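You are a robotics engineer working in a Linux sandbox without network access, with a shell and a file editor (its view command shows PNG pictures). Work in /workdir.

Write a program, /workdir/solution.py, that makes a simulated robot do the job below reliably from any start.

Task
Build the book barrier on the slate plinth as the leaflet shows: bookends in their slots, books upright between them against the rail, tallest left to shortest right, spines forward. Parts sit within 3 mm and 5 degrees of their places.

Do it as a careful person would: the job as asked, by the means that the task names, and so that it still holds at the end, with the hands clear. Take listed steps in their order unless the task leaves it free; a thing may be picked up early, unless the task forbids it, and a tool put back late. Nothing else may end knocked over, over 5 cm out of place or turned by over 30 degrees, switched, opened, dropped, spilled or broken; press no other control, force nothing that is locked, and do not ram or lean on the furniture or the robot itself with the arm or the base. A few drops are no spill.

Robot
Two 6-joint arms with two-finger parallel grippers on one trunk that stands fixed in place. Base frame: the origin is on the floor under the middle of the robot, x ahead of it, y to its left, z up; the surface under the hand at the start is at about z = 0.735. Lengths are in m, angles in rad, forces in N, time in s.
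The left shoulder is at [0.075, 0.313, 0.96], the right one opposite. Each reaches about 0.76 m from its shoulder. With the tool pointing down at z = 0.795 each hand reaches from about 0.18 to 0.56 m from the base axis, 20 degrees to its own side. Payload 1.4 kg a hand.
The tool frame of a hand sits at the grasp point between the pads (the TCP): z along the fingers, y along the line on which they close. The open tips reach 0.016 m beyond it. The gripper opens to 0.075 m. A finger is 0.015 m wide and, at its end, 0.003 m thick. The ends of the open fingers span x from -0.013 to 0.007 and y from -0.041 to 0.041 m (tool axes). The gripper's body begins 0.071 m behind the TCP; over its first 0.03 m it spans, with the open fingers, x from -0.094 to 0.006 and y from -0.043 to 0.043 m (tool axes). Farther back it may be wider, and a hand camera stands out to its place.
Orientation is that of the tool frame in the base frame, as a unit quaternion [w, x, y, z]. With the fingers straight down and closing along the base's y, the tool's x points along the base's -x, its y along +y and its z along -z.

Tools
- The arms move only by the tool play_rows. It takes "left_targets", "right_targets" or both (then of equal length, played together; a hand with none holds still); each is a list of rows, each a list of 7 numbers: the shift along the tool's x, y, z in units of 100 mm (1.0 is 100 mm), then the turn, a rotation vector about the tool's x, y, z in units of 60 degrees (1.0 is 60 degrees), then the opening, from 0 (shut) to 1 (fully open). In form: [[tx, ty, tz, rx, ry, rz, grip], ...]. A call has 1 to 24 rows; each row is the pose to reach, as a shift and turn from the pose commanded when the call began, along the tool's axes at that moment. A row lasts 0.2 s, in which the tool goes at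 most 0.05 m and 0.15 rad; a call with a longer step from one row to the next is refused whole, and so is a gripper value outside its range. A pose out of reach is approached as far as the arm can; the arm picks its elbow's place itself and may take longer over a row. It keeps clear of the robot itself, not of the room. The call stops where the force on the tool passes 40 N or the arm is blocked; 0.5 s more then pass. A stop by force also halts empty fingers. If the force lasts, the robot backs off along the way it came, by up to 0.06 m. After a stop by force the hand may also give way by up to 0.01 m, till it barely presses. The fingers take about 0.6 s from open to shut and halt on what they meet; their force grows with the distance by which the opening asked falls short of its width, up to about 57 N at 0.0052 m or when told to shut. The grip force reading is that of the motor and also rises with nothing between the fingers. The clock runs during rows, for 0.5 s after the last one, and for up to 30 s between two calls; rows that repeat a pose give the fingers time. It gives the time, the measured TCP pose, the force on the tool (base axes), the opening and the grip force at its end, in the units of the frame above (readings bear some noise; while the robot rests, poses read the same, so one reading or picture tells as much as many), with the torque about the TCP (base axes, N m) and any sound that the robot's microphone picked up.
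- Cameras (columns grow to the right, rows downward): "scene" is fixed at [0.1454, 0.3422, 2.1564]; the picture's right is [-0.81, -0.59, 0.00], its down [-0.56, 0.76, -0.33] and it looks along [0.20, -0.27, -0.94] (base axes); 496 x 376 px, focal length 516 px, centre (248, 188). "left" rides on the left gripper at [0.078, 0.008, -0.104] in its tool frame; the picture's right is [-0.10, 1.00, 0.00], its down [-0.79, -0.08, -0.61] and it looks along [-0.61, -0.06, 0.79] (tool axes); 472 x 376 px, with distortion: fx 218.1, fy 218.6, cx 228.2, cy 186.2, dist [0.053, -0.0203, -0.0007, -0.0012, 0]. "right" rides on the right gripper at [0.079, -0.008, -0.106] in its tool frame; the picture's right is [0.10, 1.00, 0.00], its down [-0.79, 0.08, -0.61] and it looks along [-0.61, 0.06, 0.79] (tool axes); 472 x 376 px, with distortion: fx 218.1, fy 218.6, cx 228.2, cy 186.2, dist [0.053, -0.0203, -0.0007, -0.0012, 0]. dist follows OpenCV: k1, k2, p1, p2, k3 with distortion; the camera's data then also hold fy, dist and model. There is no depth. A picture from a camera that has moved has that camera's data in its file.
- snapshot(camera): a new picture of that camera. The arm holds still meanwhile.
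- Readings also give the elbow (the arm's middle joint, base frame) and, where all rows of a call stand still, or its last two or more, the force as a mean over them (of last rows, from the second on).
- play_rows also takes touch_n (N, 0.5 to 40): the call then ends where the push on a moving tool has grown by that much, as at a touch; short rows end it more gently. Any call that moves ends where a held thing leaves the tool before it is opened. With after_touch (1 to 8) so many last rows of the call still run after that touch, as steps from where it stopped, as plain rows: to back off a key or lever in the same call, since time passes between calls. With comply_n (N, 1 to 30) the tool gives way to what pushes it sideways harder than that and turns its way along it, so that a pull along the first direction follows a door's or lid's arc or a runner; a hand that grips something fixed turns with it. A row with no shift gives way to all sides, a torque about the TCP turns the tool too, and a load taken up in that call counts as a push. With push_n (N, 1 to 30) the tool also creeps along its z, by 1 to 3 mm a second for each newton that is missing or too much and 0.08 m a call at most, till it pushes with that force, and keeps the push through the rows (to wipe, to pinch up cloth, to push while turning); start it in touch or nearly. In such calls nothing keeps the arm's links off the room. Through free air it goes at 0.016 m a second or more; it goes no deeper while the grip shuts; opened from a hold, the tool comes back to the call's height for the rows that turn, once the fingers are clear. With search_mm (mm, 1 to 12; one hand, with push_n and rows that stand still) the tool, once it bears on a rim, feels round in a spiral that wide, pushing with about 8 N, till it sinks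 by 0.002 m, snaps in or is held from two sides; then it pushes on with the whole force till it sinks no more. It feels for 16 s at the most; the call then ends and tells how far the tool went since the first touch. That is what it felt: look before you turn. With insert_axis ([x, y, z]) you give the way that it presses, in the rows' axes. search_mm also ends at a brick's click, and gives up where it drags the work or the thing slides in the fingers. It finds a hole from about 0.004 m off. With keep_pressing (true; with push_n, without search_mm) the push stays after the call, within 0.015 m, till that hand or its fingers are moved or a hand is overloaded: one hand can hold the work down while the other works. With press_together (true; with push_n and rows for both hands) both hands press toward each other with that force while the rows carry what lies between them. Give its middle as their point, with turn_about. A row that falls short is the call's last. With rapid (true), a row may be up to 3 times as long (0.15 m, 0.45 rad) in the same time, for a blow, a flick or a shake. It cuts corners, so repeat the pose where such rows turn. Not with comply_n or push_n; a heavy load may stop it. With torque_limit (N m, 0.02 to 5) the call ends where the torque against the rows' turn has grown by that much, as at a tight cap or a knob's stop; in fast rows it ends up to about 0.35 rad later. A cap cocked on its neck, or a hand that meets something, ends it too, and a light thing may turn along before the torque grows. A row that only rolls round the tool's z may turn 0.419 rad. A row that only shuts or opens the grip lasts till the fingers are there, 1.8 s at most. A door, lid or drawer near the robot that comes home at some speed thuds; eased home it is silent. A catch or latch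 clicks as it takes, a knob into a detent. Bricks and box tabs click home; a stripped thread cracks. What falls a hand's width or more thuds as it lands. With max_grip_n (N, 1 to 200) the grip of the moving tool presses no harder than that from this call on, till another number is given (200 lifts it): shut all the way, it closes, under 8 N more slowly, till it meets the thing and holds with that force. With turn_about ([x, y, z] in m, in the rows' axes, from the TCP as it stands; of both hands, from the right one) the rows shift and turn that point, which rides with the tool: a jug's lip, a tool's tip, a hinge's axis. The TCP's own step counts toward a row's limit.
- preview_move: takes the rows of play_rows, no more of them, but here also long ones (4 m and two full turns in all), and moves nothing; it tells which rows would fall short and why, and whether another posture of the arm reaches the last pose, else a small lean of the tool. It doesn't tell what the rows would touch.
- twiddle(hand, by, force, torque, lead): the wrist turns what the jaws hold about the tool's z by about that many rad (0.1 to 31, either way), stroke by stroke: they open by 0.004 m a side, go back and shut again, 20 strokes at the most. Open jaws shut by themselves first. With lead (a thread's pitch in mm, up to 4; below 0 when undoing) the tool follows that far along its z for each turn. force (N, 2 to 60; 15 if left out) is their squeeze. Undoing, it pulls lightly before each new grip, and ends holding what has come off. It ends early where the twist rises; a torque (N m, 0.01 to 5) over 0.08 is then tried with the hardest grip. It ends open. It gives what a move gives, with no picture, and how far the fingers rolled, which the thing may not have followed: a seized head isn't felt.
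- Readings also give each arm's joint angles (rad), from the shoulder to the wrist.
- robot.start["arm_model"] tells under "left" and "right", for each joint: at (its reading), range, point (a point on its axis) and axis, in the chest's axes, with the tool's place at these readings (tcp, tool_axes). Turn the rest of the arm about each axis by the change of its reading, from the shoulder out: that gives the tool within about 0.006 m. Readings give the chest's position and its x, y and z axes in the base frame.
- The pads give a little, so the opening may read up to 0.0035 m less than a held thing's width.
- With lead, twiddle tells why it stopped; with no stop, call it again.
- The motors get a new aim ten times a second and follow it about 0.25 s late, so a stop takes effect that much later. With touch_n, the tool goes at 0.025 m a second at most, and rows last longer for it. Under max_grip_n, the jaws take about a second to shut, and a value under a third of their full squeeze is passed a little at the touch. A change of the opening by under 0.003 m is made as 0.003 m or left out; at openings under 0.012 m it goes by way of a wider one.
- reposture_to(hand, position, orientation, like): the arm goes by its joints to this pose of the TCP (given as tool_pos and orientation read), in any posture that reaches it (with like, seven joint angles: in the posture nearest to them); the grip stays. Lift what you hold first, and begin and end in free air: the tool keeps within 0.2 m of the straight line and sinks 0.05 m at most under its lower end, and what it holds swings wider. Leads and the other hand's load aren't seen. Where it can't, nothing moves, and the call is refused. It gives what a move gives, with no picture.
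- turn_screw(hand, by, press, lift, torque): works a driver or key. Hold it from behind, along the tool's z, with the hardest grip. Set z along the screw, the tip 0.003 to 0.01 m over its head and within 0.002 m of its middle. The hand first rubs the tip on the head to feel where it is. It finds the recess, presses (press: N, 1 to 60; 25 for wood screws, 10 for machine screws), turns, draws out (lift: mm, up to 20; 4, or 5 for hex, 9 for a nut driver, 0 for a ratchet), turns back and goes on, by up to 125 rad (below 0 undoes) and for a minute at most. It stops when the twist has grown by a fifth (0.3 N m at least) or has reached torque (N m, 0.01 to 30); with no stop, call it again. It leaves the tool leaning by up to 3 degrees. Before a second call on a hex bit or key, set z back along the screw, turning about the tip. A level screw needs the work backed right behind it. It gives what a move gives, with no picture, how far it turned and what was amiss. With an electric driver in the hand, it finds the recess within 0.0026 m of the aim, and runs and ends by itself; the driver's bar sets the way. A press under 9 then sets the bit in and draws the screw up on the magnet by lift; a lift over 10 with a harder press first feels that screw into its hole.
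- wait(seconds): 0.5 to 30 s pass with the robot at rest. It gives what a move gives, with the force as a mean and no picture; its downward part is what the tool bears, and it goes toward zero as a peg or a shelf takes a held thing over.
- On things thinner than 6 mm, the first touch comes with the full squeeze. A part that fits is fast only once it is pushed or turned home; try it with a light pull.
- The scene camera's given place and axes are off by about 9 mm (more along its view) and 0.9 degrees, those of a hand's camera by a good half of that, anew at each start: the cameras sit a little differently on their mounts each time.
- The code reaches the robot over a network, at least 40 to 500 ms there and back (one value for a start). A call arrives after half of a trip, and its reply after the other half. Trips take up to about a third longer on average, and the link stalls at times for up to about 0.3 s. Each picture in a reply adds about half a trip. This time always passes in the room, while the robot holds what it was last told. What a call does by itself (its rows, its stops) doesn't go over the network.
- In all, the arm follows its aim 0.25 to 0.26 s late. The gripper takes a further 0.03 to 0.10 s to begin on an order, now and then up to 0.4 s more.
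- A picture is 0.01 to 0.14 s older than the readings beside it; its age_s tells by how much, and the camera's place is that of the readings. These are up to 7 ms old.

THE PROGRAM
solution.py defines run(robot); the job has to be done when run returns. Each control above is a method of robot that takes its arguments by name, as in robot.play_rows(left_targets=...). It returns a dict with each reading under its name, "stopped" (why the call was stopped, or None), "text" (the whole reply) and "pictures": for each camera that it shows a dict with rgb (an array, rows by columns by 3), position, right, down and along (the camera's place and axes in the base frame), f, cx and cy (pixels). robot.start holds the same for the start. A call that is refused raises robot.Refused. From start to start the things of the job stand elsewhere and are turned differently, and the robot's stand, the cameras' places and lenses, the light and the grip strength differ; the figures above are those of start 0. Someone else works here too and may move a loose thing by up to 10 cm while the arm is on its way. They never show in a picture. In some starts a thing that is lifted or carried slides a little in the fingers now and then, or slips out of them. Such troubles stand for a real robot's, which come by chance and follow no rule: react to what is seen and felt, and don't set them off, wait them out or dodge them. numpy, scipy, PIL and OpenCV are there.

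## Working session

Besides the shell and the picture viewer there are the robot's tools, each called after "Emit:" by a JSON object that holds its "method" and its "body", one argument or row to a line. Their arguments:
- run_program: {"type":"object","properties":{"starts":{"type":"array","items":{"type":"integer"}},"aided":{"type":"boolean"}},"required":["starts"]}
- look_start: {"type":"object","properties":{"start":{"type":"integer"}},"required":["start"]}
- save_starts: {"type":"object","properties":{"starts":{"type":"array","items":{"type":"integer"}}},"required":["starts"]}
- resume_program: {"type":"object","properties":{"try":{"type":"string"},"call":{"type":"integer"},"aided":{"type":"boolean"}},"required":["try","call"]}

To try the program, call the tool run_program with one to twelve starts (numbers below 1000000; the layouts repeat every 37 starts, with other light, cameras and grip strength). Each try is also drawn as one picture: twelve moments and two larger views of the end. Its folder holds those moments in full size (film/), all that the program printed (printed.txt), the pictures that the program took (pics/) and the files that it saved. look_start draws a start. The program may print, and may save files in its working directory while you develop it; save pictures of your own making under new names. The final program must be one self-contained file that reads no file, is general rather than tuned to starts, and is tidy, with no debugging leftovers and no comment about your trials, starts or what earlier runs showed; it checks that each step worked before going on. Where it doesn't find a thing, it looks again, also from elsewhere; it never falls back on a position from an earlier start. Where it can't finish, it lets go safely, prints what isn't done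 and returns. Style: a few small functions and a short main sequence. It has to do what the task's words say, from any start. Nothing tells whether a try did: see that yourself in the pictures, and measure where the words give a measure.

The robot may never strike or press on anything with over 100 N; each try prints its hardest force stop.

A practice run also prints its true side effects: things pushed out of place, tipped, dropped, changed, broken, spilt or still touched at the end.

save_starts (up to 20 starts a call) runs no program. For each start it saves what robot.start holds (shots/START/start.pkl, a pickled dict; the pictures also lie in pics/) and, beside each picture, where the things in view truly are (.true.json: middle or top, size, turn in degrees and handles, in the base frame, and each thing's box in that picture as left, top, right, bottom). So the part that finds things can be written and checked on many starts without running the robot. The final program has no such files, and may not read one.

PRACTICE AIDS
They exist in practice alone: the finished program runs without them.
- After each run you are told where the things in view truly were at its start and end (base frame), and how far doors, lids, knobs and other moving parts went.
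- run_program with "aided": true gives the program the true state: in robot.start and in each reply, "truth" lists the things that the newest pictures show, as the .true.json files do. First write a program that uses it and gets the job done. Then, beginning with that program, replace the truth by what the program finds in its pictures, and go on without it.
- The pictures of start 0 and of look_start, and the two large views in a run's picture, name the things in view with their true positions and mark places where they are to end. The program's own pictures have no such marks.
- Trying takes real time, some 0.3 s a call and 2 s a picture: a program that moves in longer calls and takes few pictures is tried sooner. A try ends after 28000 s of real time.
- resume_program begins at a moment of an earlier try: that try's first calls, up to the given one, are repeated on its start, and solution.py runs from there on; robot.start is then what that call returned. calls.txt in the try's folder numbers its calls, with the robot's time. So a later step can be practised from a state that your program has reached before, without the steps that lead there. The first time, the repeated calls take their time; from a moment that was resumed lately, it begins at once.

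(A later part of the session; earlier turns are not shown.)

```bash
cd /workdir && cat dev/dbg.py dev/build.sh dev/sum.py dev/a6.py dev/a3.py dev/mm.py; ls runs | tail -20
```

```text
import pickle, time, os, sys, glob, re
np.set_printoptions(precision=4,suppress=True,linewidth=200)
def load(path):
    out=[]
    with open(path+'/log.pkl','rb') as f:
        while True:
            try: out.append(pickle.load(f))
            except Exception: return out
class Logged:
    def __init__(s,robot):
        s.robot=robot; s.start=robot.start; s.Refused=robot.Refused; s.f=open('log.pkl','wb'); s.n=0
        pickle.dump(('start',{},robot.start),s.f)
    def note(s,**kw): pickle.dump(('note',kw,None),s.f); s.f.flush()
    def __getattr__(s,name):
        def call(**kw):
            r=getattr(s.robot,name)(**kw); s.n+=1; s.last=r
            pickle.dump((name,kw,r),s.f); s.f.flush()
            return r
        return call
class Fake:
    def __init__(s,start): s.start=start
def shots(path):
    log=load(path); last=log[0][2]; out=[]
    for n,kw,r in log[1:]:
        if r is None: continue
        if n=='snapshot': out.append((kw['camera'],r['pictures'][kw['camera']],last))
        elif 'left_tool_pos' in r: last=r
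    return log[0][2],out
def layout(n):
    n%=37; dx,dy=(0,0) if n in (0,2,10,14,29) else (.05,0) if n in (1,9,13,16,19,21,26) else (.05,.05) if n in (22,27,32) else (0,.05)
    at=dict(black=(.437,-.249),white=(.437,.338),green=(.437,-.371),yellow=(.437,.216),blue=(.425,.399),pink=(.425,-.31),brown=(.425,.277),orange=(.425,-.188),plinth=(.43,.014),board=(.505,.014))
    at['left bookend']=(.6,.284); at['right bookend']=(.6,-.256)
    return {k:np.array([x+dx,y+dy]) for k,(x,y) in at.items()}
def draw(W,view,parts=None,s=2,gamma=0.7,text=''):
    im=cv2.resize((255*np.clip(view.image[:,:,::-1]*0.85,0,1)**gamma).astype(np.uint8),None,fx=s,fy=s,interpolation=cv2.INTER_CUBIC)
    for c in cv2.findContours(1-view.free,cv2.RETR_LIST,cv2.CHAIN_APPROX_SIMPLE)[0]: cv2.polylines(im,[(c*s).astype(np.int32)],True,(255,120,0),1)
    parts=W.known() if parts is None else parts
    if parts:
        px,nn,J,sh,bl,ow=W.outlines(view,parts)
        if len(px):
            off,w=view.nearest_edges(px,nn,2)
            for uv,n,w_,o in zip(px,nn,w,off):
                t=np.array([n[1],-n[0]])*1.2; a=((uv-t+.5)*s-.5)*16; b=((uv+t+.5)*s-.5)*16
                cv2.line(im,tuple(a.astype(int)),tuple(b.astype(int)),(0,255,0) if w_>0.3 and abs(o)<0.8 else (0,0,255),1,cv2.LINE_AA,4)
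    im=im[::-1,::-1].copy(); cv2.putText(im,text,(5,18),0,0.6,(0,255,255),1,cv2.LINE_AA); return im
def sheet(ims,ncol,path):
    ims=list(ims)
    while len(ims)%ncol: ims.append(np.zeros_like(ims[0]))
    cv2.imwrite(path,np.vstack([np.hstack(ims[i:i+ncol]) for i in range(0,len(ims),ncol)]))
LOG=None
def say(*a):
    global LOG
    if LOG is None: LOG=open('notes.txt','w')
    LOG.write(' '.join(map(str,a))+'\n'); LOG.flush()
def mmdeg(T): return np.round(coords(T)*np.repeat([1000,1/DEG],3),1)
def instrument():

    look0=World.look; move0=Arm.move; count=[0]
    def look(self,arm,*a,**k):
        v=look0(self,arm,*a,**k); n=self.robot.n
        cv2.imwrite(f'v{n:03d}.jpg',draw(self,v,text=f'{n} {arm.side}'),[1,88])
        say(f'#{n} look {arm.side} placed={v.placed}',' '.join(f'{p.name[:3]}{p.name[-1]}:{p.shown}/{p.fit:.2f}/{getattr(p,"match",0):.2f}'+('' if p.sure else '?') for p in self.known() if p.shown>8 and len(v.edges(p,self.known())[0])>8))
        self.robot.note(n=n,x=self.x.copy(),P=self.P.astype(np.float32),parts={p.name:(p.T,p.holder and p.holder.side,p.known,p.sure) for p in self.parts.values()},white=arm.white)
        return v
    def play(self,aim,*a,**k):
        try: play0(self,aim,*a,**k)
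        finally:
            T=self.tool(); goal=GOAL.pop(self.side,None)
            e='' if goal is None else f'err {np.round((T[:3,3]-goal[:3,3])*1000,1)} {np.round(coords(T@inv(goal))[3:]/DEG,1)}'
            extra=[l for l in self.reply['text'].splitlines() if not l.startswith(('time_s','left_','right_','chest','left joints','right joints','truth'))]
            say(f'#{self.robot.n} {self.side[0]} at {np.round(T[:3,3]*1000,1)}',e,'F',self.read('contact_force'),'g',self.read('grip_width'),*[l[:200] for l in extra])
    def move(self,goal,*a,**k): GOAL[self.side]=goal; move0(self,goal,*a,**k)
    def nudge(self,goal,*a,**k): GOAL[self.side]=goal; nudge0(self,goal,*a,**k)
    play0=Arm.play; nudge0=Arm.nudge; GOAL={}
    World.look=look; Arm.move=move; Arm.play=play; Arm.nudge=nudge
def checkpoint(W,name):
    r=W.robot; W.robot=None
    for a in W.arms.values(): a.robot=None
    st=dict(x=W.x.copy(),P=W.P.copy(),n=r.n,
        parts={k:{f:(v.side if f=='holder' and v else vars(v) if f=='imprint' and v else v) for f,v in vars(p).items() if f not in('edges','edge_ids','hulls','spots','state','index','size')} for k,p in W.parts.items()},
        arms={k:{f:v for f,v in vars(a).items() if f not in('robot','state','index','outline')} for k,a in W.arms.items()},start=r.start)
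    pickle.dump(st,open(f'ck_{name}.pkl','wb')); say(f'checkpoint {name} at call {r.n}')
    W.robot=r
    for a in W.arms.values(): a.robot=r
def restore(robot,path):
    st=pickle.load(open(path,'rb')); robot.start=st['start']; robot.n=st['n']; W=World(robot); W.x[:]=st['x']; W.P=st['P']
    for k,d in st['arms'].items(): vars(W.arms[k]).update(d)
    for k,d in st['parts'].items():
        vars(W.parts[k]).update(d); W.parts[k].holder=W.arms.get(d['holder'])
        if d.get('imprint'): W.parts[k].imprint=Imprint.__new__(Imprint); vars(W.parts[k].imprint).update(d['imprint'])
    return W
def truth_poses(reply):
    out={}
    t=reply.get('truth') or []
    if isinstance(t,dict): t=[x for v in t.values() for x in (v if isinstance(v,list) else [v])]
    for t in t:
        if not isinstance(t,dict) or 'name' not in t: continue
        n=t['name']
        if 'bookend' in n: k='left bookend' if t['centre'][1]>0.04 else 'right bookend'
        elif 'pocket' in n: k=n.split()[0]
        elif 'plinth' in n: k='plinth'
        else: continue
        out[k]=t
    return out
TRUE={}
def compare(W,names=None):
    T=truth_poses(W.robot.last); 
    if 'plinth' in T: TRUE['plinth']=T['plinth']
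    m=re.search(r'start(\d+)$',os.getcwd())
    if m and 'plinth' not in TRUE: TRUE['plinth']=dict(centre=[*layout(int(m[1]))['plinth'],0.77])
    if 'plinth' not in TRUE or not W.parts['plinth'].known: return
    o=np.array(TRUE['plinth']['centre'])*(1,1,0)+(0,0,BOARD_Z); back=inv(W.parts['plinth'].pose())
    for k,t in T.items():
        p=W.parts[k]
        if k=='plinth' or not p.known or (names and k not in names): continue
        E=back@p.pose(); c=carry(E,np.array([0,0,p.size[2]/2])); tr=np.array(t['centre'])-o
        say(f'      {k}: est {np.round(c*1000,1)} rot {mmdeg(E)[3:]}  true {np.round(tr*1000)} yaw {(t["yaw"]+180)%180-90:.1f} tilt {t["tilt"]}  diff {np.round((c-tr)*1000,1)}')
def replay(path):
    """yields (n, W, view) for each logged look, with the state after that look"""
    log=load(path); start=log[0][2]
    if 'left' not in start.get('pictures',{}) or 'right' not in start['pictures']: start=pickle.load(open(sorted(glob.glob(path+'/ck_*.pkl'))[0],'rb'))['start']
    W=World(Fake(start)); last={s:start for s in W.arms}; snap=None
    for name,kw,r in log[1:]:
        if name=='snapshot': snap=(kw['camera'],r)
        elif name=='note':
            W.x[:]=kw['x']; W.P=kw['P'].astype(float)
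            for k,(T,h,known,sure) in kw['parts'].items(): p=W.parts[k]; p.T,p.holder,p.known,p.sure=T,W.arms.get(h),known,sure
            for s,a in W.arms.items(): a.reply=last[s]; a.seen_at=a.joints()
            a=W.arms[snap[0]]; a.white=kw['white']; v=View(a,snap[1]['pictures'][snap[0]],W.arms.values()); v.reply=snap[1]
            yield kw['n'],W,v
        elif 'left_tool_pos' in r:
            for s in W.arms:
                if s+'_targets' in kw: last[s]=r

def hooks():
    g=globals(); instrument()
    def wrap(name,before=None,after=None):
        f=g[name]
        def w(*a,**k):
            say('>>',name,*[x.name for x in a if isinstance(x,Part)])
            if before: before(*a)
            try: r=f(*a,**k)
            except Trouble as t:
                say('!!',name,t); raise
            if after: after(*a)
            return r
        g[name]=w
    def done(W,part):
        say('== done',part.name,np.round(offset(W,part),1),f'cpu {time.process_time():.0f} wall {time.time()-T0:.0f}'); checkpoint(W,part.name.split()[0])
    wrap('install',after=done)
    for n in ('survey','inspect','grip_book','grip_end','pick_up','bring','set_down','push_home','insert','put_back','let_go'): wrap(n)
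    wrap('review',after=lambda W:[say('== review',k,np.round(offset(W,W.parts[k]),1),W.parts[k].fixed,W.parts[k].shown,round(W.parts[k].fit,2)) for k in PLACES])
    look1=World.look
    def look(self,arm,target=None,*a,**k):
        v=look1(self,arm,target,*a,**k)
        for p in self.known():
            if p.holder is arm or p is target:
                if self.plinth.known and abs(offset(self,p)[1])<40: say('      off',p.name,np.round(offset(self,p),1))
                compare(self,[p.name])
        return v
    World.look=look
    find0=Imprint.find
    def find(self,view,part):
        was=inv(view.arm.tool())@part.pose(); r=find0(self,view,part)
        say(f'      imprint {r[0]:.2f}','' if r[1] is None else f'SLID {mmdeg(inv(was)@r[1])}'); return r
    Imprint.find=find
    search0=search
    def srch(views,part,others):
        r=search0(views,part,others); say('      search',part.name,[(round(float(m),2),*np.round(T[:2,3],3).tolist()) for m,T in r]); return r
    g['search']=srch
    p0=print
    def pr(*a,**k): p0(*a,**k); say('PRINT',*a)
    g['print']=pr
T0=time.time()
#!/bin/bash
# build.sh final | debug
cd /workdir
cat dev/core.py dev/task.py > dev/final.py
if [ "$1" = final ]; then cp dev/final.py solution.py; else
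{ cat dev/final.py; echo; cat dev/dbg.py; cat <<'EOT'
_run=run
def run(robot):
    hooks(); _run(Logged(robot))
EOT
} > solution.py; fi
python -m py_compile solution.py && wc -l solution.py
"""summary of the notes of a batch"""
import re,sys,glob,numpy as np
for d in sorted(glob.glob(f'/workdir/runs/{sys.argv[1]}_start*'),key=lambda p:int(p.split('start')[1])):
    L=open(d+'/notes.txt').read().splitlines()
    done=[(l.split('[')[0][8:].strip(),np.array(l.split('[')[1].split(']')[0].split(),float)) for l in L if l.startswith('== done')]
    rev=[np.array(l.split('[')[1].split(']')[0].split(),float) for l in L if l.startswith('== review')]
    big=[l for l in L if 'SLID' in l and np.abs(np.array(l.split('[')[1].split(']')[0].split(),float)).max()>3]
    n=lambda k:sum(l.startswith('>> '+k) for l in L)
    print(d.split('/')[-1],'survey',n('survey'),'inspect',n('inspect'),'bring',n('bring'),'slides',len(big),'min imprint',min([float(l.split()[1]) for l in L if l.strip().startswith('imprint')]+[1]),
      'max done',np.abs([o for _,o in done]).max(0) if done else '', 'max review',np.abs(rev).max(0) if rev else '',[l for l in L if 'wall' in l][-1].split(']')[1] if done else '')
    for i,l in enumerate(L):
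        if l.startswith('PRINT') and 'barrier stands' not in l: print('    ',i,l[:150])
# true final errors from aided logs
for f in ('core','dbg','task'): exec(open(f'/workdir/dev/{f}.py').read())
import sys
E={k:[] for k in PLACES}; runs=[]
for pat in sys.argv[1:]:
  for d in sorted(glob.glob(f'/workdir/runs/{pat}_start*')):
    last={}
    for name,kw,r in load(d):
        if r is not None: last.update(truth_poses(r))
    o=layout(int(d.split('start')[1]))['plinth']; row=[]
    for k in PLACES:
        if k not in last: continue
        e=(np.array(last[k]['centre'][:2])-o-PLACES[k][:2,3])*1000+((0,0) if 'end' in k else (1.5,0))
        if np.abs(e).max()<15: E[k].append(e); row.append(f'{e[1]:5.1f}'+('*' if abs(e[0])>1.6 else ' '))
        else: row.append('   -  ')
    print(f'{d.split("/")[-1]:13}',*row)
for k,v in E.items(): v=np.array(v); print(k,len(v),'y mean %.2f sd %.2f min %.1f max %.1f'%(v[:,1].mean(),v[:,1].std(),v[:,1].min(),v[:,1].max()))
import sys
exec(open('/workdir/dev/final.py').read()); exec(open('/workdir/dev/dbg.py').read())
log=load(sys.argv[1]); n=0; last=None; k=sys.argv[2]; lo=int(sys.argv[3])
for name,kw,r in log:
    if name=='note': continue
    if name!='start': n+=1
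    T=truth_poses(r)
    if k in T and n>lo:
        s=(tuple(T[k]['centre']),T[k]['yaw'],T[k]['tilt'])
        if s!=last: print(n,s,end='; ')
        last=s
import numpy as np, cv2, sys
out=sys.argv[1]; ncol=int(sys.argv[2]); sc=float(sys.argv[3]); rot=int(sys.argv[4])
ims=[]
for f in sys.argv[5:]:
    im=cv2.imread(f)
    if rot: im=im[::-1,::-1].copy()
    im=cv2.resize(im,None,fx=sc,fy=sc,interpolation=cv2.INTER_CUBIC if sc>=1 else cv2.INTER_AREA)
    if ims and im.shape!=ims[0].shape: im=cv2.resize(im,ims[0].shape[1::-1])
    cv2.putText(im,f.split('/')[-1][:-4],(5,15),0,0.5,(0,255,255),1)
    ims.append(im)
while len(ims)%ncol: ims.append(np.zeros_like(ims[0]))
cv2.imwrite(out,np.vstack([np.hstack(ims[i:i+ncol]) for i in range(0,len(ims),ncol)]))
023_start22
023_start3
024_start11
024_start14
024_start16
024_start4
024_start64
024_start7
025_start11
025_start12
025_start15
025_start16
025_start17
025_start18
025_start19
025_start20
025_start21
025_start29
025_start4
025_start69
```

```bash
cd /workdir && sed -n 250,385p dev/core.py
```

```text
        way = coords(inv(self.aim) @ aim)
        count = int(np.clip(np.ceil(max(norm(way[:3]) / pace, norm(way[3:]) / 0.13)), 1, 23))
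        rows = [[*(10 * step[:3]).tolist(), *(step[3:] / (60 * DEG)).tolist(), min(1.0, float(self.opening / OPEN))]
                for step in np.linspace(0 * way, way, count + 1)[1:]]
        self.reply = self.robot.play_rows(**{f"{self.side}_targets": rows + rows[-1:]})
        if self.reply["stopped"]:
            self.aim = self.read_pose()
            raise Trouble(self.reply["stopped"])
        self.aim = self.aim_for(self.tool()) if "out of reach" in self.reply["text"] else aim
        if gap(self.aim, aim) > 15 * MM:
            raise Trouble(f"the {self.side} arm cannot reach")

    def move(self, goal, opening=None, pace=0.04):
        self.play(self.aim_for(goal), opening, pace)

    def nudge(self, goal):
        """Shifts the command by most of what the tool lacks to this true pose."""
        self.play(self.aim @ frame(*np.split(0.8 * coords(inv(self.tool()) @ goal), 2)))

    def go(self, goal, within=4 * MM, opening=None, pace=0.04):
        """Moves through free air, and on as long as friction in the joints leaves the tool off the goal."""
        self.move(goal, opening, pace)
        for most in (0.04, 0.03, 0.02, 0.012):
            if gap(self.tool(), goal) > most:
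                raise Trouble(f"the {self.side} arm is held back")
            if gap(self.tool(), goal) > within:
                self.nudge(goal)

    def set_opening(self, opening):
        self.play(self.aim, opening)

    def solids(self):
        """The hand's solids in the tool frame."""
        half = self.read("grip_width") / 2
        fingers = [(FINGER + (0, half, 0)) * (1, sign, 1) for sign in (1, -1)]
        return fingers + [box((-0.094, 0.006), (-0.044, 0.044), (-0.1, -0.062))]


# ---------------------------------------------------------------- seeing

def camera_frame(picture):
    axes = np.transpose([picture["right"], picture["down"], picture["along"]])
    return frame(picture["position"], Rotation.from_matrix(axes).as_rotvec())


def colour_match(seen, paint):
    """From 0 to 1: whether these are the paint's colours, in more or less light and gloss."""
    hue, own = np.diff(seen), np.diff(paint)
    strength = ((hue * own).sum(-1) / ((own * own).sum(-1) + 1e-9)).clip(0.65, 1.35)
    off_hue = norm(hue - strength[..., None] * own, axis=-1) / (0.022 + 0.08 * norm(own, axis=-1))
    off_light = np.log((seen.mean(-1) + 0.1) / (paint.mean(-1) + 0.1)) / 0.33
    return np.exp(-0.5 * (off_hue ** 2 + off_light ** 2))


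class View:
    """A picture of a hand camera."""

    def __init__(self, arm, picture, arms):
        self.arm, self.placed, rgb = arm, False, picture["rgb"].astype(np.float32)
        self.focal = np.array([picture["f"], picture.get("fy", picture["f"])])
        self.centre, self.dist = np.array([picture["cx"], picture["cy"]]) - 0.5, picture.get("dist", [0] * 5)
        if arm.white is None:
            pixels = rgb.reshape(-1, 3)
            arm.white = np.median(pixels[pixels.sum(1) > np.percentile(pixels.sum(1), 75)], axis=0)
        self.image = cv2.GaussianBlur(rgb / arm.white.astype(np.float32), (0, 0), 0.6)
        self.colours = cv2.medianBlur(self.image, 3)
        grey = np.log(self.image.mean(2) + 0.1)
        self.detail = grey - gaussian_filter1d(grey, 4, axis=0)
        self.cover(arms)

    def cover(self, arms):
        """Marks the pixels that the hands leave free."""
        self.update()
        self.free = np.ones(self.image.shape[:2], np.uint8)
        for other in arms:
            for corners in other.solids():
                points = carry(other.tool(), corners)
                if (carry(inv(self.T), points)[:, 2] > 0.01).all():
                    cv2.fillConvexPoly(self.free, cv2.convexHull(self.project(points).astype(np.int32)), 0)
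        self.free = cv2.erode(self.free, np.ones((9, 9), np.uint8))

    def update(self):
        self.T = self.arm.tool() @ self.arm.mount @ frame(self.arm.state[20:23], self.arm.state[23:])

    def project(self, points):
        local = (points - self.T[:3, 3]) @ self.T[:3, :3]
        x, y = np.moveaxis(local[..., :2] / np.maximum(local[..., 2:], 1e-3), -1, 0).clip(-9, 9)
        k1, k2, p1, p2, k3 = self.dist
        r = np.minimum(x * x + y * y, 2.2)
        gain = 1 + r * (k1 + r * (k2 + r * k3))
        bent = [x * gain + 2 * p1 * x * y + p2 * (r + 2 * x * x), y * gain + p1 * (r + 2 * y * y) + 2 * p2 * x * y]
        return np.stack(bent, -1) * self.focal + self.centre

    def shows(self, pixels, masked=True):
        """Which of these pixels lie in the picture and are not covered by a hand."""
        height, width = self.free.shape
        u, v = np.moveaxis(pixels.round().astype(int), -1, 0)
        inside = (u > 3) & (u < width - 4) & (v > 3) & (v < height - 4)
        return inside & ((self.free[v * inside, u * inside] > 0) | (not masked))

    def visible(self, points, others):
        hidden = [other.hides(self.T[:3, 3], points) for other in others]
        return ~np.any(hidden, axis=0) if hidden else np.ones(len(points), bool)

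    def likeness(self, spots, poses, others=()):
        """For each pose of these spots: how well their colours match where they show, and what share shows."""
        points = spots[:, :3] @ poses[:, :3, :3].transpose(0, 2, 1) + poses[:, None, :3, 3]
        sight = self.T[:3, 3] - points
        area = (spots[:, 3:6] @ poses[:, :3, :3].transpose(0, 2, 1) * sight).sum(2).clip(0) / norm(sight, axis=2)
        pixels = self.project(points)
        shown = self.shows(pixels) & (area > 0)
        shown[shown] = self.visible(points[shown], others)
        u, v = np.moveaxis((pixels * shown[..., None]).round().astype(int), -1, 0)
        match = colour_match(self.colours[v, u], spots[:, 6:])
        seen = (area * shown).sum(1) + 1e-12
        return (match * area * shown).sum(1) / seen, seen / (area.sum(1) + 1e-9)

    def pattern(self, points):
        """The picture's fine detail at these points, scaled to length 1 along the last axis."""
        detail = cv2.remap(self.detail, self.project(points).astype(np.float32), None, cv2.INTER_LINEAR)
        return detail / (norm(detail, axis=-1, keepdims=True) + 1e-9)

    def edges(self, part, others):
        """The part's visible edge points: pixels, normals, and how a twist moves them along their normals."""
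        T = part.pose()
        sight = carry(inv(T), self.T[:3, 3]) - part.edges[:, :3]
        faces = (np.einsum("nd,nkd->nk", sight, part.edges[:, 6:12].reshape(-1, 2, 3)) > 0).sum(1)
        facing = (faces >= part.edges[:, 12]) & (faces <= part.edges[:, 13])
        points, along = carry(T, part.edges[:, :3]), part.edges[:, 3:6] @ T[:3, :3].T
        pixels = self.project(points)
        run = np.cumsum(norm(np.diff(pixels, axis=0, prepend=pixels[:1]), axis=1)) // 5
        shown = self.shows(pixels, bool(part.hulls)) & (norm(sight, axis=1) > (0.085 if part.hulls else 0))
        keep = np.flatnonzero(facing & shown & (np.diff(run, prepend=-1) > 0))
        keep = keep[self.visible(points[keep], [o for o in others if o is not part or len(o.hulls) > 1])]
        points, pixels = points[keep], pixels[keep]
        slopes = np.stack([self.project(points + 1e-5 * axis) - pixels for axis in np.eye(3)], 1) / 1e-5
```

```bash
cd /workdir && ls runs/025_start12 | head -30; ls runs/025_start12/film; python dev/sum.py 025 | head -80
```

```text
calls.txt
ck_black.pkl
ck_blue.pkl
ck_brown.pkl
ck_green.pkl
ck_left.pkl
ck_orange.pkl
ck_pink.pkl
ck_white.pkl
ck_yellow.pkl
film
film.png
log.pkl
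notes.txt
pics
printed.txt
solution.py
v003.jpg
v005.jpg
v007.jpg
v009.jpg
v012.jpg
v014.jpg
v016.jpg
v018.jpg
v020.jpg
v022.jpg
v025.jpg
v027.jpg
v031.jpg
00_0s.png
01_41s.png
02_76s.png
03_98s.png
04_124s.png
05_177s.png
06_220s.png
07_306s.png
08_379s.png
09_469s.png
10_645s.png
11_701s.png
025_start4 survey 22 inspect 46 bring 10 slides 0 min imprint 0.73 max done [5.9 1.8 3.5 0.2 0.9 1.1] max review [6.2 1.7 3.5 0.2 0.8 1.2]  cpu 153 wall 1180
     796 PRINT Starting over with the orange: the orange book is not seen at the rail.
     829 PRINT Starting over with the orange: the orange book is not seen at the rail.
     1130 PRINT Starting over with the brown: cannot find the brown.
     1298 PRINT Starting over with the brown: the brown is not where it was.
     1433 PRINT Starting over with the brown: cannot find the brown.
     1577 PRINT Starting over with the brown: cannot find the brown.
     1739 PRINT Starting over with the brown: the brown is not where it was.
     1874 PRINT Starting over with the brown: the brown is not where it was.
     1876 PRINT Stopped: the brown could not be placed.
     1879 PRINT Not seen in place: brown, orange.
025_start11 survey 1 inspect 14 bring 10 slides 0 min imprint 0.83 max done [1.2 1.3 1.3 0.2 0.8 1.2] max review [1.  1.9 1.6 0.2 0.6 0.5]  cpu 139 wall 1052
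     183 PRINT Starting over with the black: the black book is not seen at the rail.
025_start12 survey 3 inspect 19 bring 10 slides 2 min imprint 0.86 max done [5.9 1.3 1.1 0.2 0.1 1.7] max review   cpu 126 wall 916
     835 PRINT Starting over with the right bookend: stopped in row 5 (right hand): the held thing left the tool; the commanded pose is now the measured one.
     926 PRINT Starting over with the right bookend: the right arm is held back.
     940 PRINT Starting over with the right bookend: the right arm is held back.
     953 PRINT Starting over with the right bookend: the right arm is held back.
     970 PRINT Starting over with the right bookend: the right bookend is not where it was.
     983 PRINT Starting over with the right bookend: the right arm is held back.
     985 PRINT Stopped: the right bookend could not be placed.
     988 PRINT Not seen in place: blue, brown, orange, right bookend.
025_start15 survey 3 inspect 20 bring 12 slides 2 min imprint 0.85 max done [0.9 0.8 0.5 0.4 1.  0.9] max review [0.7 1.9 0.8 0.3 0.9 0.6]  cpu 177 wall 1300
     976 PRINT Starting over with the brown: the brown is not where it was.
     1036 PRINT Starting over with the brown: the brown is not where it was.
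     1055 PRINT Starting over with the brown: the brown is not where it was.
025_start16 survey 24 inspect 39 bring 10 slides 3 min imprint 0.82 max done [5.7 1.  0.4 0.2 0.5 1.6] max review [5.9 1.8 1.2 0.2 0.5 0.8]  cpu 146 wall 1033
     887 PRINT Starting over with the yellow: the yellow is not where it was.
     1040 PRINT Starting over with the blue: cannot find the blue.
     1183 PRINT Starting over with the blue: cannot find the blue.
     1330 PRINT Starting over with the blue: cannot find the blue.
     1473 PRINT Starting over with the blue: cannot find the blue.
     1616 PRINT Starting over with the blue: cannot find the blue.
     1758 PRINT Starting over with the blue: cannot find the blue.
     1760 PRINT Stopped: the blue could not be placed.
     1762 PRINT Not seen in place: blue.
025_start17 survey 1 inspect 19 bring 12 slides 0 min imprint 0.82 max done [0.9 0.9 1.5 0.1 1.1 1.6] max review [0.6 1.  1.6 0.2 0.7 0.4]  cpu 145 wall 1221
     946 PRINT Starting over with the brown: the brown is not where it was.
     960 PRINT Starting over with the brown: the brown is not where it was.
     980 PRINT Starting over with the brown: the brown is not where it was.
     994 PRINT Starting over with the brown: the brown is not where it was.
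     1008 PRINT Starting over with the brown: the brown is not where it was.
     1021 PRINT Starting over with the brown: the brown is not where it was.
     1023 PRINT Stopped: the brown could not be placed.
     1026 PRINT Not seen in place: brown.
025_start18 survey 1 inspect 14 bring 11 slides 2 min imprint 0.19 max done [0.6 0.8 3.1 0.3 1.3 2.2] max review [0.7 1.6 3.4 0.2 0.9 1.2]  cpu 144 wall 1159
     99 PRINT Starting over with the left bookend: the left bookend is not seated.
     186 PRINT Starting over with the black: the black has slipped in the fingers.
025_start19 survey 1 inspect 16 bring 22 slides 8 min imprint 0.36 max done [0.9 0.6 2.9 0.5 0.8 1.3] max review [1.  1.9 2.5 0.4 1.2 0.7]  cpu 211 wall 1364
     837 PRINT Starting over with the right bookend: the right bookend is not seated.
     1008 PRINT Starting over with the right bookend: the right bookend does not go into its slot.
     1208 PRINT Starting over with the right bookend: the right bookend does not go into its slot.
     1243 PRINT Starting over with the right bookend: the right bookend has slipped in the fingers.
025_start20 survey 1 inspect 13 bring 10 slides 0 min imprint 0.78 max done [0.7 0.6 0.7 0.2 0.1 2.4] max review [0.8 2.2 1.1 0.1 0.5 0.8]  cpu 137 wall 1041
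     911 PRINT Not seen in place: brown.
025_start21 survey 1 inspect 13 bring 10 slides 0 min imprint 0.7 max done [0.8 0.6 1.1 0.4 0.4 1.6] max review [1.  1.8 1.1 0.1 0.6 0.7]  cpu 143 wall 1103
     912 PRINT Not seen in place: yellow.
025_start29 survey 1 inspect 13 bring 10 slides 0 min imprint 0.76 max done [0.9 1.2 0.7 0.3 1.  1.6] max review [0.9 1.6 1.1 0.1 0.7 0.7]  cpu 138 wall 1063
     189 PRINT Starting over with the black: the black book is not seen at the rail.
025_start69 survey 1 inspect 19 bring 11 slides 7 min imprint 0.79 max done [6.3 0.6 0.7 0.2 0.1 1.9] max review [6.  1.8 1.  0.1 0.5 0.8]  cpu 147 wall 1118
     949 PRINT Starting over with the blue: the blue is not where it was.
     963 PRINT Starting over with the blue: the blue is not where it was.
     977 PRINT Starting over with the blue: the blue is not where it was.
     990 PRINT Starting over with the blue: the blue is not where it was.
     1004 PRINT Starting over with the blue: the blue is not where it was.
     1018 PRINT Starting over with the blue: the blue is not where it was.
     1020 PRINT Stopped: the blue could not be placed.
     1023 PRINT Not seen in place: blue.
```

View /workdir/start0/pics/000_scene.png

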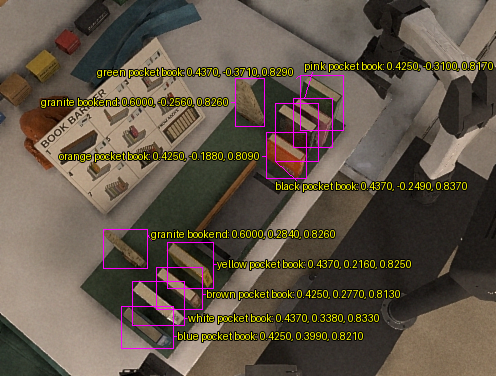

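```bash
cd /workdir && sed -n 385,400p dev/core.py; sed -n 795,850p runs/025_start12/notes.txt | cut -c1-220
```

```text
        slopes = np.stack([self.project(points + 1e-5 * axis) - pixels for axis in np.eye(3)], 1) / 1e-5
        tangents = np.einsum("nk,nkd->nd", along[keep], slopes)
        normals = tangents[:, ::-1] * (-1, 1) / (norm(tangents, axis=1)[:, None] + 1e-9)
        pull = np.einsum("nkd,nd->nk", slopes, normals)
        return pixels, normals, np.c_[pull, np.cross(points, pull)], part.edge_ids[keep]

    def contrast(self, pixels, normals, reach):
        """The strength of edges across each normal, at half-pixel steps from -reach to reach."""
        steps = np.arange(-reach - 1, reach + 1.1, 0.5)[:, None]
        tangents, profile = normals[:, ::-1] * (1, -1), 0
        for side in (-3, -1.5, 0, 1.5, 3):
            at = ((pixels + side * tangents)[:, None] + steps * normals[:, None]).astype(np.float32)
            profile += cv2.remap(self.image, at, None, cv2.INTER_LINEAR, borderMode=cv2.BORDER_REPLICATE) / 5
        return norm(profile[:, 4:] - profile[:, :-4], axis=2)

    def nearest_edges(self, pixels, normals, reach):
      off orange [-1.1 -0.9 -0.   0.   0.  -0.4]
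      orange: est [ -1.6 -97.6  89. ] rot [ 0.   0.  -0.4]  true [ -3. -96.  89.] yaw 0.0 tilt 0  diff [ 1.4 -1.6 -0. ]
#414 r at [344.  -31.2 874.7] err [-3.   0.3 -1.3] [-0.3  0.1  0.3] F [-2.5 -0.7 -1.2] g 0.0117
#415 look right placed=True plih:125/0.51/0.44 whie:74/0.39/0.47 gren:121/0.79/0.60 yelw:117/0.62/0.53 blue:62/0.17/0.42 pink:87/0.72/0.48 bron:42/0.49/0.28 orae:59/0.77/0.27 rigd:79/0.64/0.52
      off orange [ 5.1  0.4 -0.   0.   0.   0.7]
      orange: est [  4.6 -96.3  89. ] rot [0.  0.  0.7]  true [  0. -97.  91.] yaw 0.0 tilt 2  diff [ 4.6  0.7 -2. ]
#416 r at [318.9 -32.6 883.9] err [ 1.8  0.8 -2.1] [ 0.3 -0.1  0.2] F [0.9 0.9 0.3] g 0.0117
#417 look right placed=True plih:118/0.57/0.41 blak:75/0.87/0.24 whie:108/0.61/0.50 gren:115/0.79/0.63 yelw:105/0.67/0.50 blue:57/0.18/0.42 pink:80/0.74/0.51 bron:61/0.58/0.22 orae:53/0.62/0.32 rigd:75/0.69/0.60
      off orange [ 5.6  1.1 -0.   0.   0.   0.7]
      orange: est [  5.1 -95.6  89. ] rot [0.  0.  0.7]  true [ -2. -97.  89.] yaw 0.0 tilt 0  diff [ 7.1  1.4 -0. ]
== done orange [ 5.6  1.1 -0.   0.   0.   0.7] cpu 126 wall 916
checkpoint orange at call 417
>> install right bookend
#418 r at [ 299.1 -381.2 1028.9] err [-0.9 -1.2 -1.1] [-0.2 -0.3  0.1] F [-0.8  1.2 -1.6] g 0.075
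>> inspect right bookend
#419 r at [ 524.2 -207.4  958.9] err [-0.6 -3.  -0.1] [-0.  -0.   0.2] F [-0.8 -0.2 -0.5] g 0.075
#420 look right placed=False rigd:99/0.82/0.85
      right bookend: est [ 166.  -269.8   82.5] rot [0.  0.  0.7]  true [ 170. -270.   82.] yaw 0.0 tilt 0  diff [-4.   0.2  0.5]
>> grip_end right bookend
#421 r at [ 561.  -203.4  915.1] err [-0.9  1.8  1.1] [-0.2 -0.1 -0.1] F [-1.   0.5 -0.8] g 0.075
#422 look right placed=False rigd:85/0.92/0.84
      right bookend: est [ 170.3 -271.6   82.5] rot [0.  0.  0.2]  true [ 170. -270.   82.] yaw 0.0 tilt 0  diff [ 0.3 -1.6  0.5]
#423 r at [ 602.3 -204.8  903.3] err [-0.9  1.8  3.3] [-0.1 -0.4  0. ] F [-0.4  0.1 -0.6] g 0.0399
#424 r at [ 602.6 -207.2  900.5] err [-0.6 -0.6  0.5] [ 0.1  0.1 -0.1] F [-1.   0.   0.8] g 0.0399
>> pick_up right bookend
#425 r at [ 603.2 -206.9  900.9]  F [-1.5  0.4 -0.1] g 0.0177
#426 look right placed=False rigd:98/0.90/0.87?
      right bookend: est [ 169.9 -272.    83.5] rot [ 0.2 -0.2  0.1]  true [ 170. -270.   82.] yaw 0.0 tilt 0  diff [-0.1 -2.   1.5]
#427 r at [ 604.  -206.8  913.8] err [ 0.6  0.2 -3.7] [-0.   0.3  0.1] F [-1.6  0.3 -5.7] g 0.0177
      imprint 0.97 
#428 look right placed=False rigd:98/0.87/0.89?
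      right bookend: est [ 169.9 -271.9   96. ] rot [0.1 0.  0.3]  true [ 170. -271.   93.] yaw 0.0 tilt 1  diff [-0.1 -0.9  3. ]
>> insert right bookend
>> bring right bookend
#429 r at [ 605.9 -207.4  924.3] err [ 1.8 -0.5 -2.4] [-0.3 -0.   0. ] F [ 1.   0.3 -5.6] g 0.0177
      imprint 0.96 
#430 look right placed=False rigd:97/0.90/0.87?
      right bookend: est [ 171.4 -272.8  106.5] rot [-0.1 -0.   0.3]  true [ 171. -271.  103.] yaw 0.0 tilt 1  diff [ 0.4 -1.8  3.5]
#431 r at [ 525.6 -162.7 1064.5] err [ 57.5 -14.  -13. ] [ 0.6 -7.5 -0.4] F [ 0.3 -0.2 -0.3] g 0.0 stopped in row 5 (right hand): the held thing left the tool; the commanded pose is now the measured one
!! bring stopped in row 5 (right hand): the held thing left the tool; the commanded pose is now the measured one
!! insert stopped in row 5 (right hand): the held thing left the tool; the commanded pose is now the measured one
PRINT Starting over with the right bookend: stopped in row 5 (right hand): the held thing left the tool; the commanded pose is now the measured one.
>> put_back right bookend
>> let_go right bookend
#432 r at [ 525.9 -163.  1064.2] err [ 0.3 -0.3 -0.3] [ 0. -0. -0.] F [ 0.1  0.4 -0.4] g 0.0
#433 r at [ 526.  -163.2 1064.2]  F [ 0.  -0.1 -0.2] g 0.0339
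#434 r at [ 298.7 -381.4 1032.3] err [-1.3 -1.4  2.3] [-0.1 -0.   0. ] F [ 0.2  0.  -0.4] g 0.0747
>> inspect right bookend
#435 r at [ 458.8 -153.2  957.5] err [-3.6 -2.5 -1.5] [-0.2  0.2 -0. ] F [ 0.1 -0.3 -0.4] g 0.0747
#436 look right placed=True bron:20/0.73/0.46 orae:65/0.80/0.45 rigd:98/0.22/0.51?
      right bookend: est [ 106.6 -215.3   82.5] rot [ 0.   0.  -0.2]  true [ 181. -205.    9.] yaw -55.0 tilt 90  diff [-74.4 -10.3  73.5]
      search right bookend [(0.55, 0.397, -0.156), (0.46, 0.53, -0.143), (0.35, 0.584, -0.136)]
#437 r at [ 338.1 -154.5  960.9] err [1.  1.1 1.9] [ 0.2 -0.2  0. ] F [ 1.3 -0.2  0.3] g 0.0747
#438 look right placed=True plih:61/0.75/0.20 whie:14/0.60/0.02 gren:29/0.68/0.00 yelw:41/0.64/0.20 blue:61/0.80/0.12 pink:116/0.56/0.42 bron:113/0.70/0.37 orae:130/0.56/0.44 rigd:71/0.23/0.36?
      right bookend: est [ -18.6 -220.    82.5] rot [0.  0.  6.6]  true [ 181. -205.    9.] yaw -55.0 tilt 90  diff [-199.6  -15.    73.5]
      search right bookend [(0.45, 0.317, -0.155), (0.34, 0.51, -0.142), (0.29, 0.564, -0.139)]
```

```bash
cd /workdir && grep -n ">> install" runs/025_start69/notes.txt | head -12; awk 'NR>=480 && NR<=560' runs/025_start69/notes.txt | cut -c1-220
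```

```text
1:>> install left bookend
141:>> install black
228:>> install white
321:>> install green
405:>> install yellow
490:>> install blue
594:>> install pink
681:>> install brown
779:>> install orange
854:>> install right bookend
937:>> install blue
#250 l at [391.9  82.4 874. ] err [-4.7  1.7 -2. ] [ 0.2  0.6 -0.4] F [-2.3  0.2  0.3] g 0.0117
#251 look left placed=True plih:207/0.71/0.45 blak:120/0.82/0.32 whie:98/0.62/0.51 gren:72/0.73/0.56 yelw:68/0.89/0.45 bron:43/0.86/0.56 orae:72/0.69/0.47 lefd:39/0.80/0.76 rigd:57/0.60/0.59
      off yellow [ 3.2 -1.   0.   0.   0.  -0.3]
      yellow: est [  2.7   8.6 105. ] rot [ 0.   0.  -0.3]  true [ -1.   9. 106.] yaw 0.0 tilt 1  diff [ 3.7 -0.4 -1. ]
#252 l at [364.8  77.  885.4] err [ 0.  -1.4 -0.6] [ 0.  -0.  -0.1] F [ 0.1 -1.  -0.4] g 0.0117
#253 look left placed=True plih:179/0.67/0.42 blak:108/0.84/0.26 whie:95/0.67/0.48 gren:67/0.90/0.53 yelw:54/0.95/0.38 bron:57/0.59/0.44 orae:84/0.74/0.40 lefd:37/0.83/0.75 rigd:43/0.70/0.62
      off yellow [ 1.1 -0.3  0.   0.   0.  -0.4]
      yellow: est [  0.6   9.3 105. ] rot [ 0.   0.  -0.4]  true [ -2.  10. 105.] yaw 0.0 tilt 0  diff [ 2.6 -0.7  0. ]
== done yellow [ 1.1 -0.3  0.   0.   0.  -0.4] cpu 83 wall 609
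checkpoint yellow at call 253
>> install blue
#254 l at [ 297.8  381.3 1027.3] err [-2.2  1.3 -2.7] [-0.  -0.4  0. ] F [ 0.  -0.8 -0.4] g 0.075
>> inspect blue
#255 l at [366.9 456.6 967.5] err [-2.3  0.1 -1.5] [-0.4  0.1  0.1] F [-0.6 -0.6 -0.2] g 0.075
#256 look left placed=True plih:56/0.51/0.53 blak:18/0.86/0.23 blue:104/0.84/0.63 bron:129/0.79/0.51 lefd:65/0.77/0.67
      blue: est [ -5.1 386.4  77. ] rot [0. 0. 0.]  true [ -5. 385.  77.] yaw 0.0 tilt 0  diff [-0.1  1.4  0. ]
>> grip_book blue
#257 l at [372.4 457.5 865.7] err [1.6 1.8 1.7] [ 0.5 -0.1 -0.2] F [-0.2 -0.6  0.1] g 0.043
#258 look left placed=True plih:33/0.34/0.28 blue:96/0.86/0.30 bron:135/0.70/0.33 lefd:30/0.89/0.73
      blue: est [ -4.8 386.8  77. ] rot [0.  0.  0.5]  true [ -5. 385.  77.] yaw 0.0 tilt 0  diff [0.2 1.8 0. ]
#259 l at [402.5 456.8 851.1] err [-2.5  0.5 -0.9] [-0.   0.3 -0.3] F [-0.2  0.3  1.1] g 0.043
#260 l at [405.  456.7 852.2] err [-0.   0.4  0.2] [ 0.2 -0.1  0.1] F [-0.4 -0.6  0.7] g 0.043
>> pick_up blue
#261 l at [405.1 456.5 852.3]  F [-0.9  0.5 -0.1] g 0.0268
#262 look left placed=True blue:76/0.83/0.44? bron:170/0.86/0.45
      blue: est [ -4.5 388.9  77. ] rot [-0.2  0.2  1.2]  true [ -5. 386.  77.] yaw 0.0 tilt 1  diff [ 0.5  2.9 -0. ]
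#263 l at [402.4 456.2 866.4] err [-1.8 -1.4 -1.6] [-0.2  0.3 -0.1] F [ 0.2  0.2 -4.2] g 0.0268
      imprint 0.96 
#264 look left placed=True blue:76/0.88/0.49? bron:163/0.90/0.48
      blue: est [ -6.7 387.5  90.2] rot [-0.4  0.5  1.1]  true [ -7. 385.  90.] yaw 0.0 tilt 1  diff [0.3 2.5 0.2]
>> bring blue
#265 l at [ 400.7  454.1 1012.7] err [-1.3 -2.1 -3.2] [ 0.1 -0.3 -0.1] F [ 0.1  0.7 -2.9] g 0.0268
      imprint 0.96 
#266 look left placed=True plih:17/0.73/0.28 blue:75/0.84/0.44? bron:101/0.89/0.42
      blue: est [ -6.9 385.6 238.4] rot [-0.3  0.1  1. ]  true [-10. 384. 238.] yaw 0.0 tilt 1  diff [3.1 1.6 0.4]
#267 l at [ 393.2  243.6 1088.2] err [0.2 0.3 0.7] [-0.2 -0.5 -0.5] F [-0.9 -0.5 -3.7] g 0.0268
      imprint 0.96 
#268 look left placed=True blak:76/0.86/0.45 whie:54/0.59/0.53 gren:57/0.83/0.26 yelw:50/0.63/0.23 blue:75/0.86/0.44? bron:16/0.88/0.53 lefd:41/0.88/0.31 rigd:32/0.75/0.58
      blue: est [-19.6 172.3 315. ] rot [-0.7 -0.2 -0.1]  true [-22. 171. 314.] yaw -2.0 tilt 1  diff [2.4 1.3 1. ]
#269 l at [ 384.9   29.4 1088.5] err [ 0.9 -0.8  1. ] [-0.3 -0.3 -0.4] F [-1.3  1.1 -1.4] g 0.0268
      imprint 0.96 
#270 look left placed=True blak:62/0.91/0.78 whie:52/0.63/0.77 gren:50/0.82/0.62 yelw:59/0.80/0.52 blue:75/0.90/0.18? pink:20/0.83/0.44 orae:45/0.88/0.29 rigd:60/0.46/0.66
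      off blue [-28.2 -25.  212.2  -0.2  -0.3  -0.6]
      blue: est [-29.2 -41.8 313.2] rot [-0.2 -0.3 -0.6]  true [-31. -42. 313.] yaw -2.0 tilt 0  diff [1.8 0.2 0.2]
#271 l at [384.2  27.6 899.8] err [ 0.3 -2.7 -2. ] [-0.1  0.2 -0.5] F [ 0.4 -0.1 -2.5] g 0.0267
      imprint 0.90 SLID [-7.7 -0.  -3.1 -0.   3.9  0. ]
#272 look left placed=True plih:132/0.70/0.34 blak:127/0.84/0.32 whie:125/0.58/0.48 gren:116/0.83/0.57 yelw:125/0.74/0.42 blue:80/0.87/0.17? pink:13/0.69/0.60 orae:162/0.79/0.51 lefd:25/0.74/0.62 rigd:38/0.69/0.57
      off blue [-37.2 -24.5  19.6  -0.1   4.   -0.6]
      blue: est [-32.3 -41.6 120.5] rot [-0.1  4.  -0.6]  true [-34. -42. 121.] yaw -1.0 tilt 4  diff [ 1.7  0.4 -0.5]
#273 l at [384.2  27.3 907.3] err [-0.5 -0.7 -7.9] [ 0.4  0.3 -0.2] F [ 0.  -0.6 -3.2] g 0.0267
      imprint 0.90 
#274 look left placed=True plih:118/0.80/0.35 blak:116/0.87/0.32 whie:113/0.56/0.51 gren:113/0.85/0.58 yelw:131/0.72/0.43 blue:80/0.89/0.18? pink:15/0.75/0.58 orae:162/0.82/0.53 lefd:23/0.74/0.79 rigd:42/0.68/0.62
      off blue [-37.6 -24.1  28.2   0.3   4.3  -0.8]
      blue: est [-32.3 -41.6 128.9] rot [ 0.3  4.3 -0.8]  true [-34. -42. 129.] yaw -1.0 tilt 4  diff [ 1.7  0.4 -0.1]
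#275 l at [384.3  27.3 898.2] err [ 0.1 -2.6 -3.6] [-0.2  0.1  0.1] F [ 0.1 -0.5 -2.1] g 0.0267
      imprint 0.90 
#276 look left placed=True plih:124/0.74/0.38 blak:118/0.83/0.35 whie:112/0.55/0.56 gren:113/0.80/0.63 yelw:133/0.72/0.51 blue:81/0.86/0.16? pink:12/0.65/0.34 orae:143/0.85/0.50 lefd:24/0.74/0.81 rigd:33/0.73/0.46
      off blue [-30.2 -25.4  22.2  -0.1   0.2  -0.1]
      blue: est [-30.4 -42.3 123.2] rot [-0.1  0.2 -0.1]  true [-32. -43. 123.] yaw -1.0 tilt 0  diff [1.6 0.7 0.2]
>> set_down blue
#277 l at [383.6  44.8 882. ] err [-2.3 -2.7 -3.8] [ 0.1  0.3 -0.3] F [-0.5 -0.4 -1.9] g 0.0267
#278 l at [386.2  51.2 875.6] err [ 0.3 -2.3 -0.2] [-0.2 -0.1  0.1] F [-0.4 -0.5 -2.6] g 0.0267
#279 l at [386.4  51.3 875. ] err [ 0.4 -2.2  1.2] [-0.2  0.  -0.4] F [-1.5 -0.6  0.3] g 0.0267
      imprint 0.87 
#280 look left placed=True plih:183/0.63/0.43 blak:133/0.80/0.36 whie:116/0.57/0.62 gren:95/0.90/0.60 yelw:93/0.79/0.37 blue:79/0.87/0.23? bron:26/0.99/0.08 orae:86/0.76/0.53 lefd:28/0.75/0.63 rigd:44/0.71/0.55
      off blue [-28.3  -3.2  -0.1  -0.3  -0.1  -0.5]
      blue: est [-28.9 -19.9 100.9] rot [-0.3 -0.1 -0.5]  true [-30. -20. 101.] yaw -1.0 tilt 0  diff [ 1.1  0.1 -0.1]
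#281 l at [384.7  50.9 881.7] err [-1.5  1.9 -4.2] [ 0.3  0.7 -0.2] F [ 0.  -0.1 -3.5] g 0.0267
#282 l at [385.5  52.1 877.6] err [-0.7 -2.8  1.8] [-0.4 -0.  -0.4] F [-0.2  0.1 -1.7] g 0.0267
#283 l at [384.6  52.8 875.9] err [-1.5 -2.1  2.1] [-0.4 -0.  -0.3] F [-0.9 -0.1  1.2] g 0.0267
      imprint 0.88 
#284 look left placed=True plih:183/0.58/0.36 blak:134/0.81/0.30 whie:114/0.58/0.51 gren:92/0.93/0.49 yelw:43/0.94/0.21 blue:79/0.91/0.16? bron:29/0.98/0.47 orae:76/0.73/0.51 lefd:30/0.74/0.49 rigd:41/0.71/0.69
      off blue [-28.4   1.4  -0.   -0.2  -0.    0.2]
      blue: est [-29.  -15.4 101. ] rot [-0.2 -0.   0.2]  true [-30. -16. 101.] yaw 0.0 tilt 0  diff [ 1.   0.6 -0. ]
#285 l at [385.6  48.9 883.9] err [-0.9  1.  -1.9] [ 0.  0. -0.] F [ 0.   0.5 -3.1] g 0.0267
#286 l at [386.3  52.8 877.3] err [-0.2 -1.2  1.4] [-0.3 -0.2 -0.1] F [-0.3 -1.  -0.7] g 0.0267
#287 l at [385.4  53.5 875.4] err [-1.2 -0.4  1.6] [-0.3 -0.1 -0.2] F [-1.2 -0.6  1.7] g 0.0267
      imprint 0.89 
#288 look left placed=True plih:181/0.58/0.34 blak:134/0.80/0.28 whie:114/0.59/0.48 gren:93/0.94/0.53 yelw:71/0.93/0.24 blue:79/0.91/0.14? bron:28/0.97/0.50 orae:77/0.74/0.51 lefd:30/0.76/0.42 rigd:44/0.69/0.70
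      off blue [-28.7   0.6  -0.1   0.1  -0.2  -0.1]
      blue: est [-29.5 -16.7 100.9] rot [ 0.1 -0.2 -0.1]  true [-31. -17. 101.] yaw -1.0 tilt 0  diff [ 1.5  0.3 -0.1]
```

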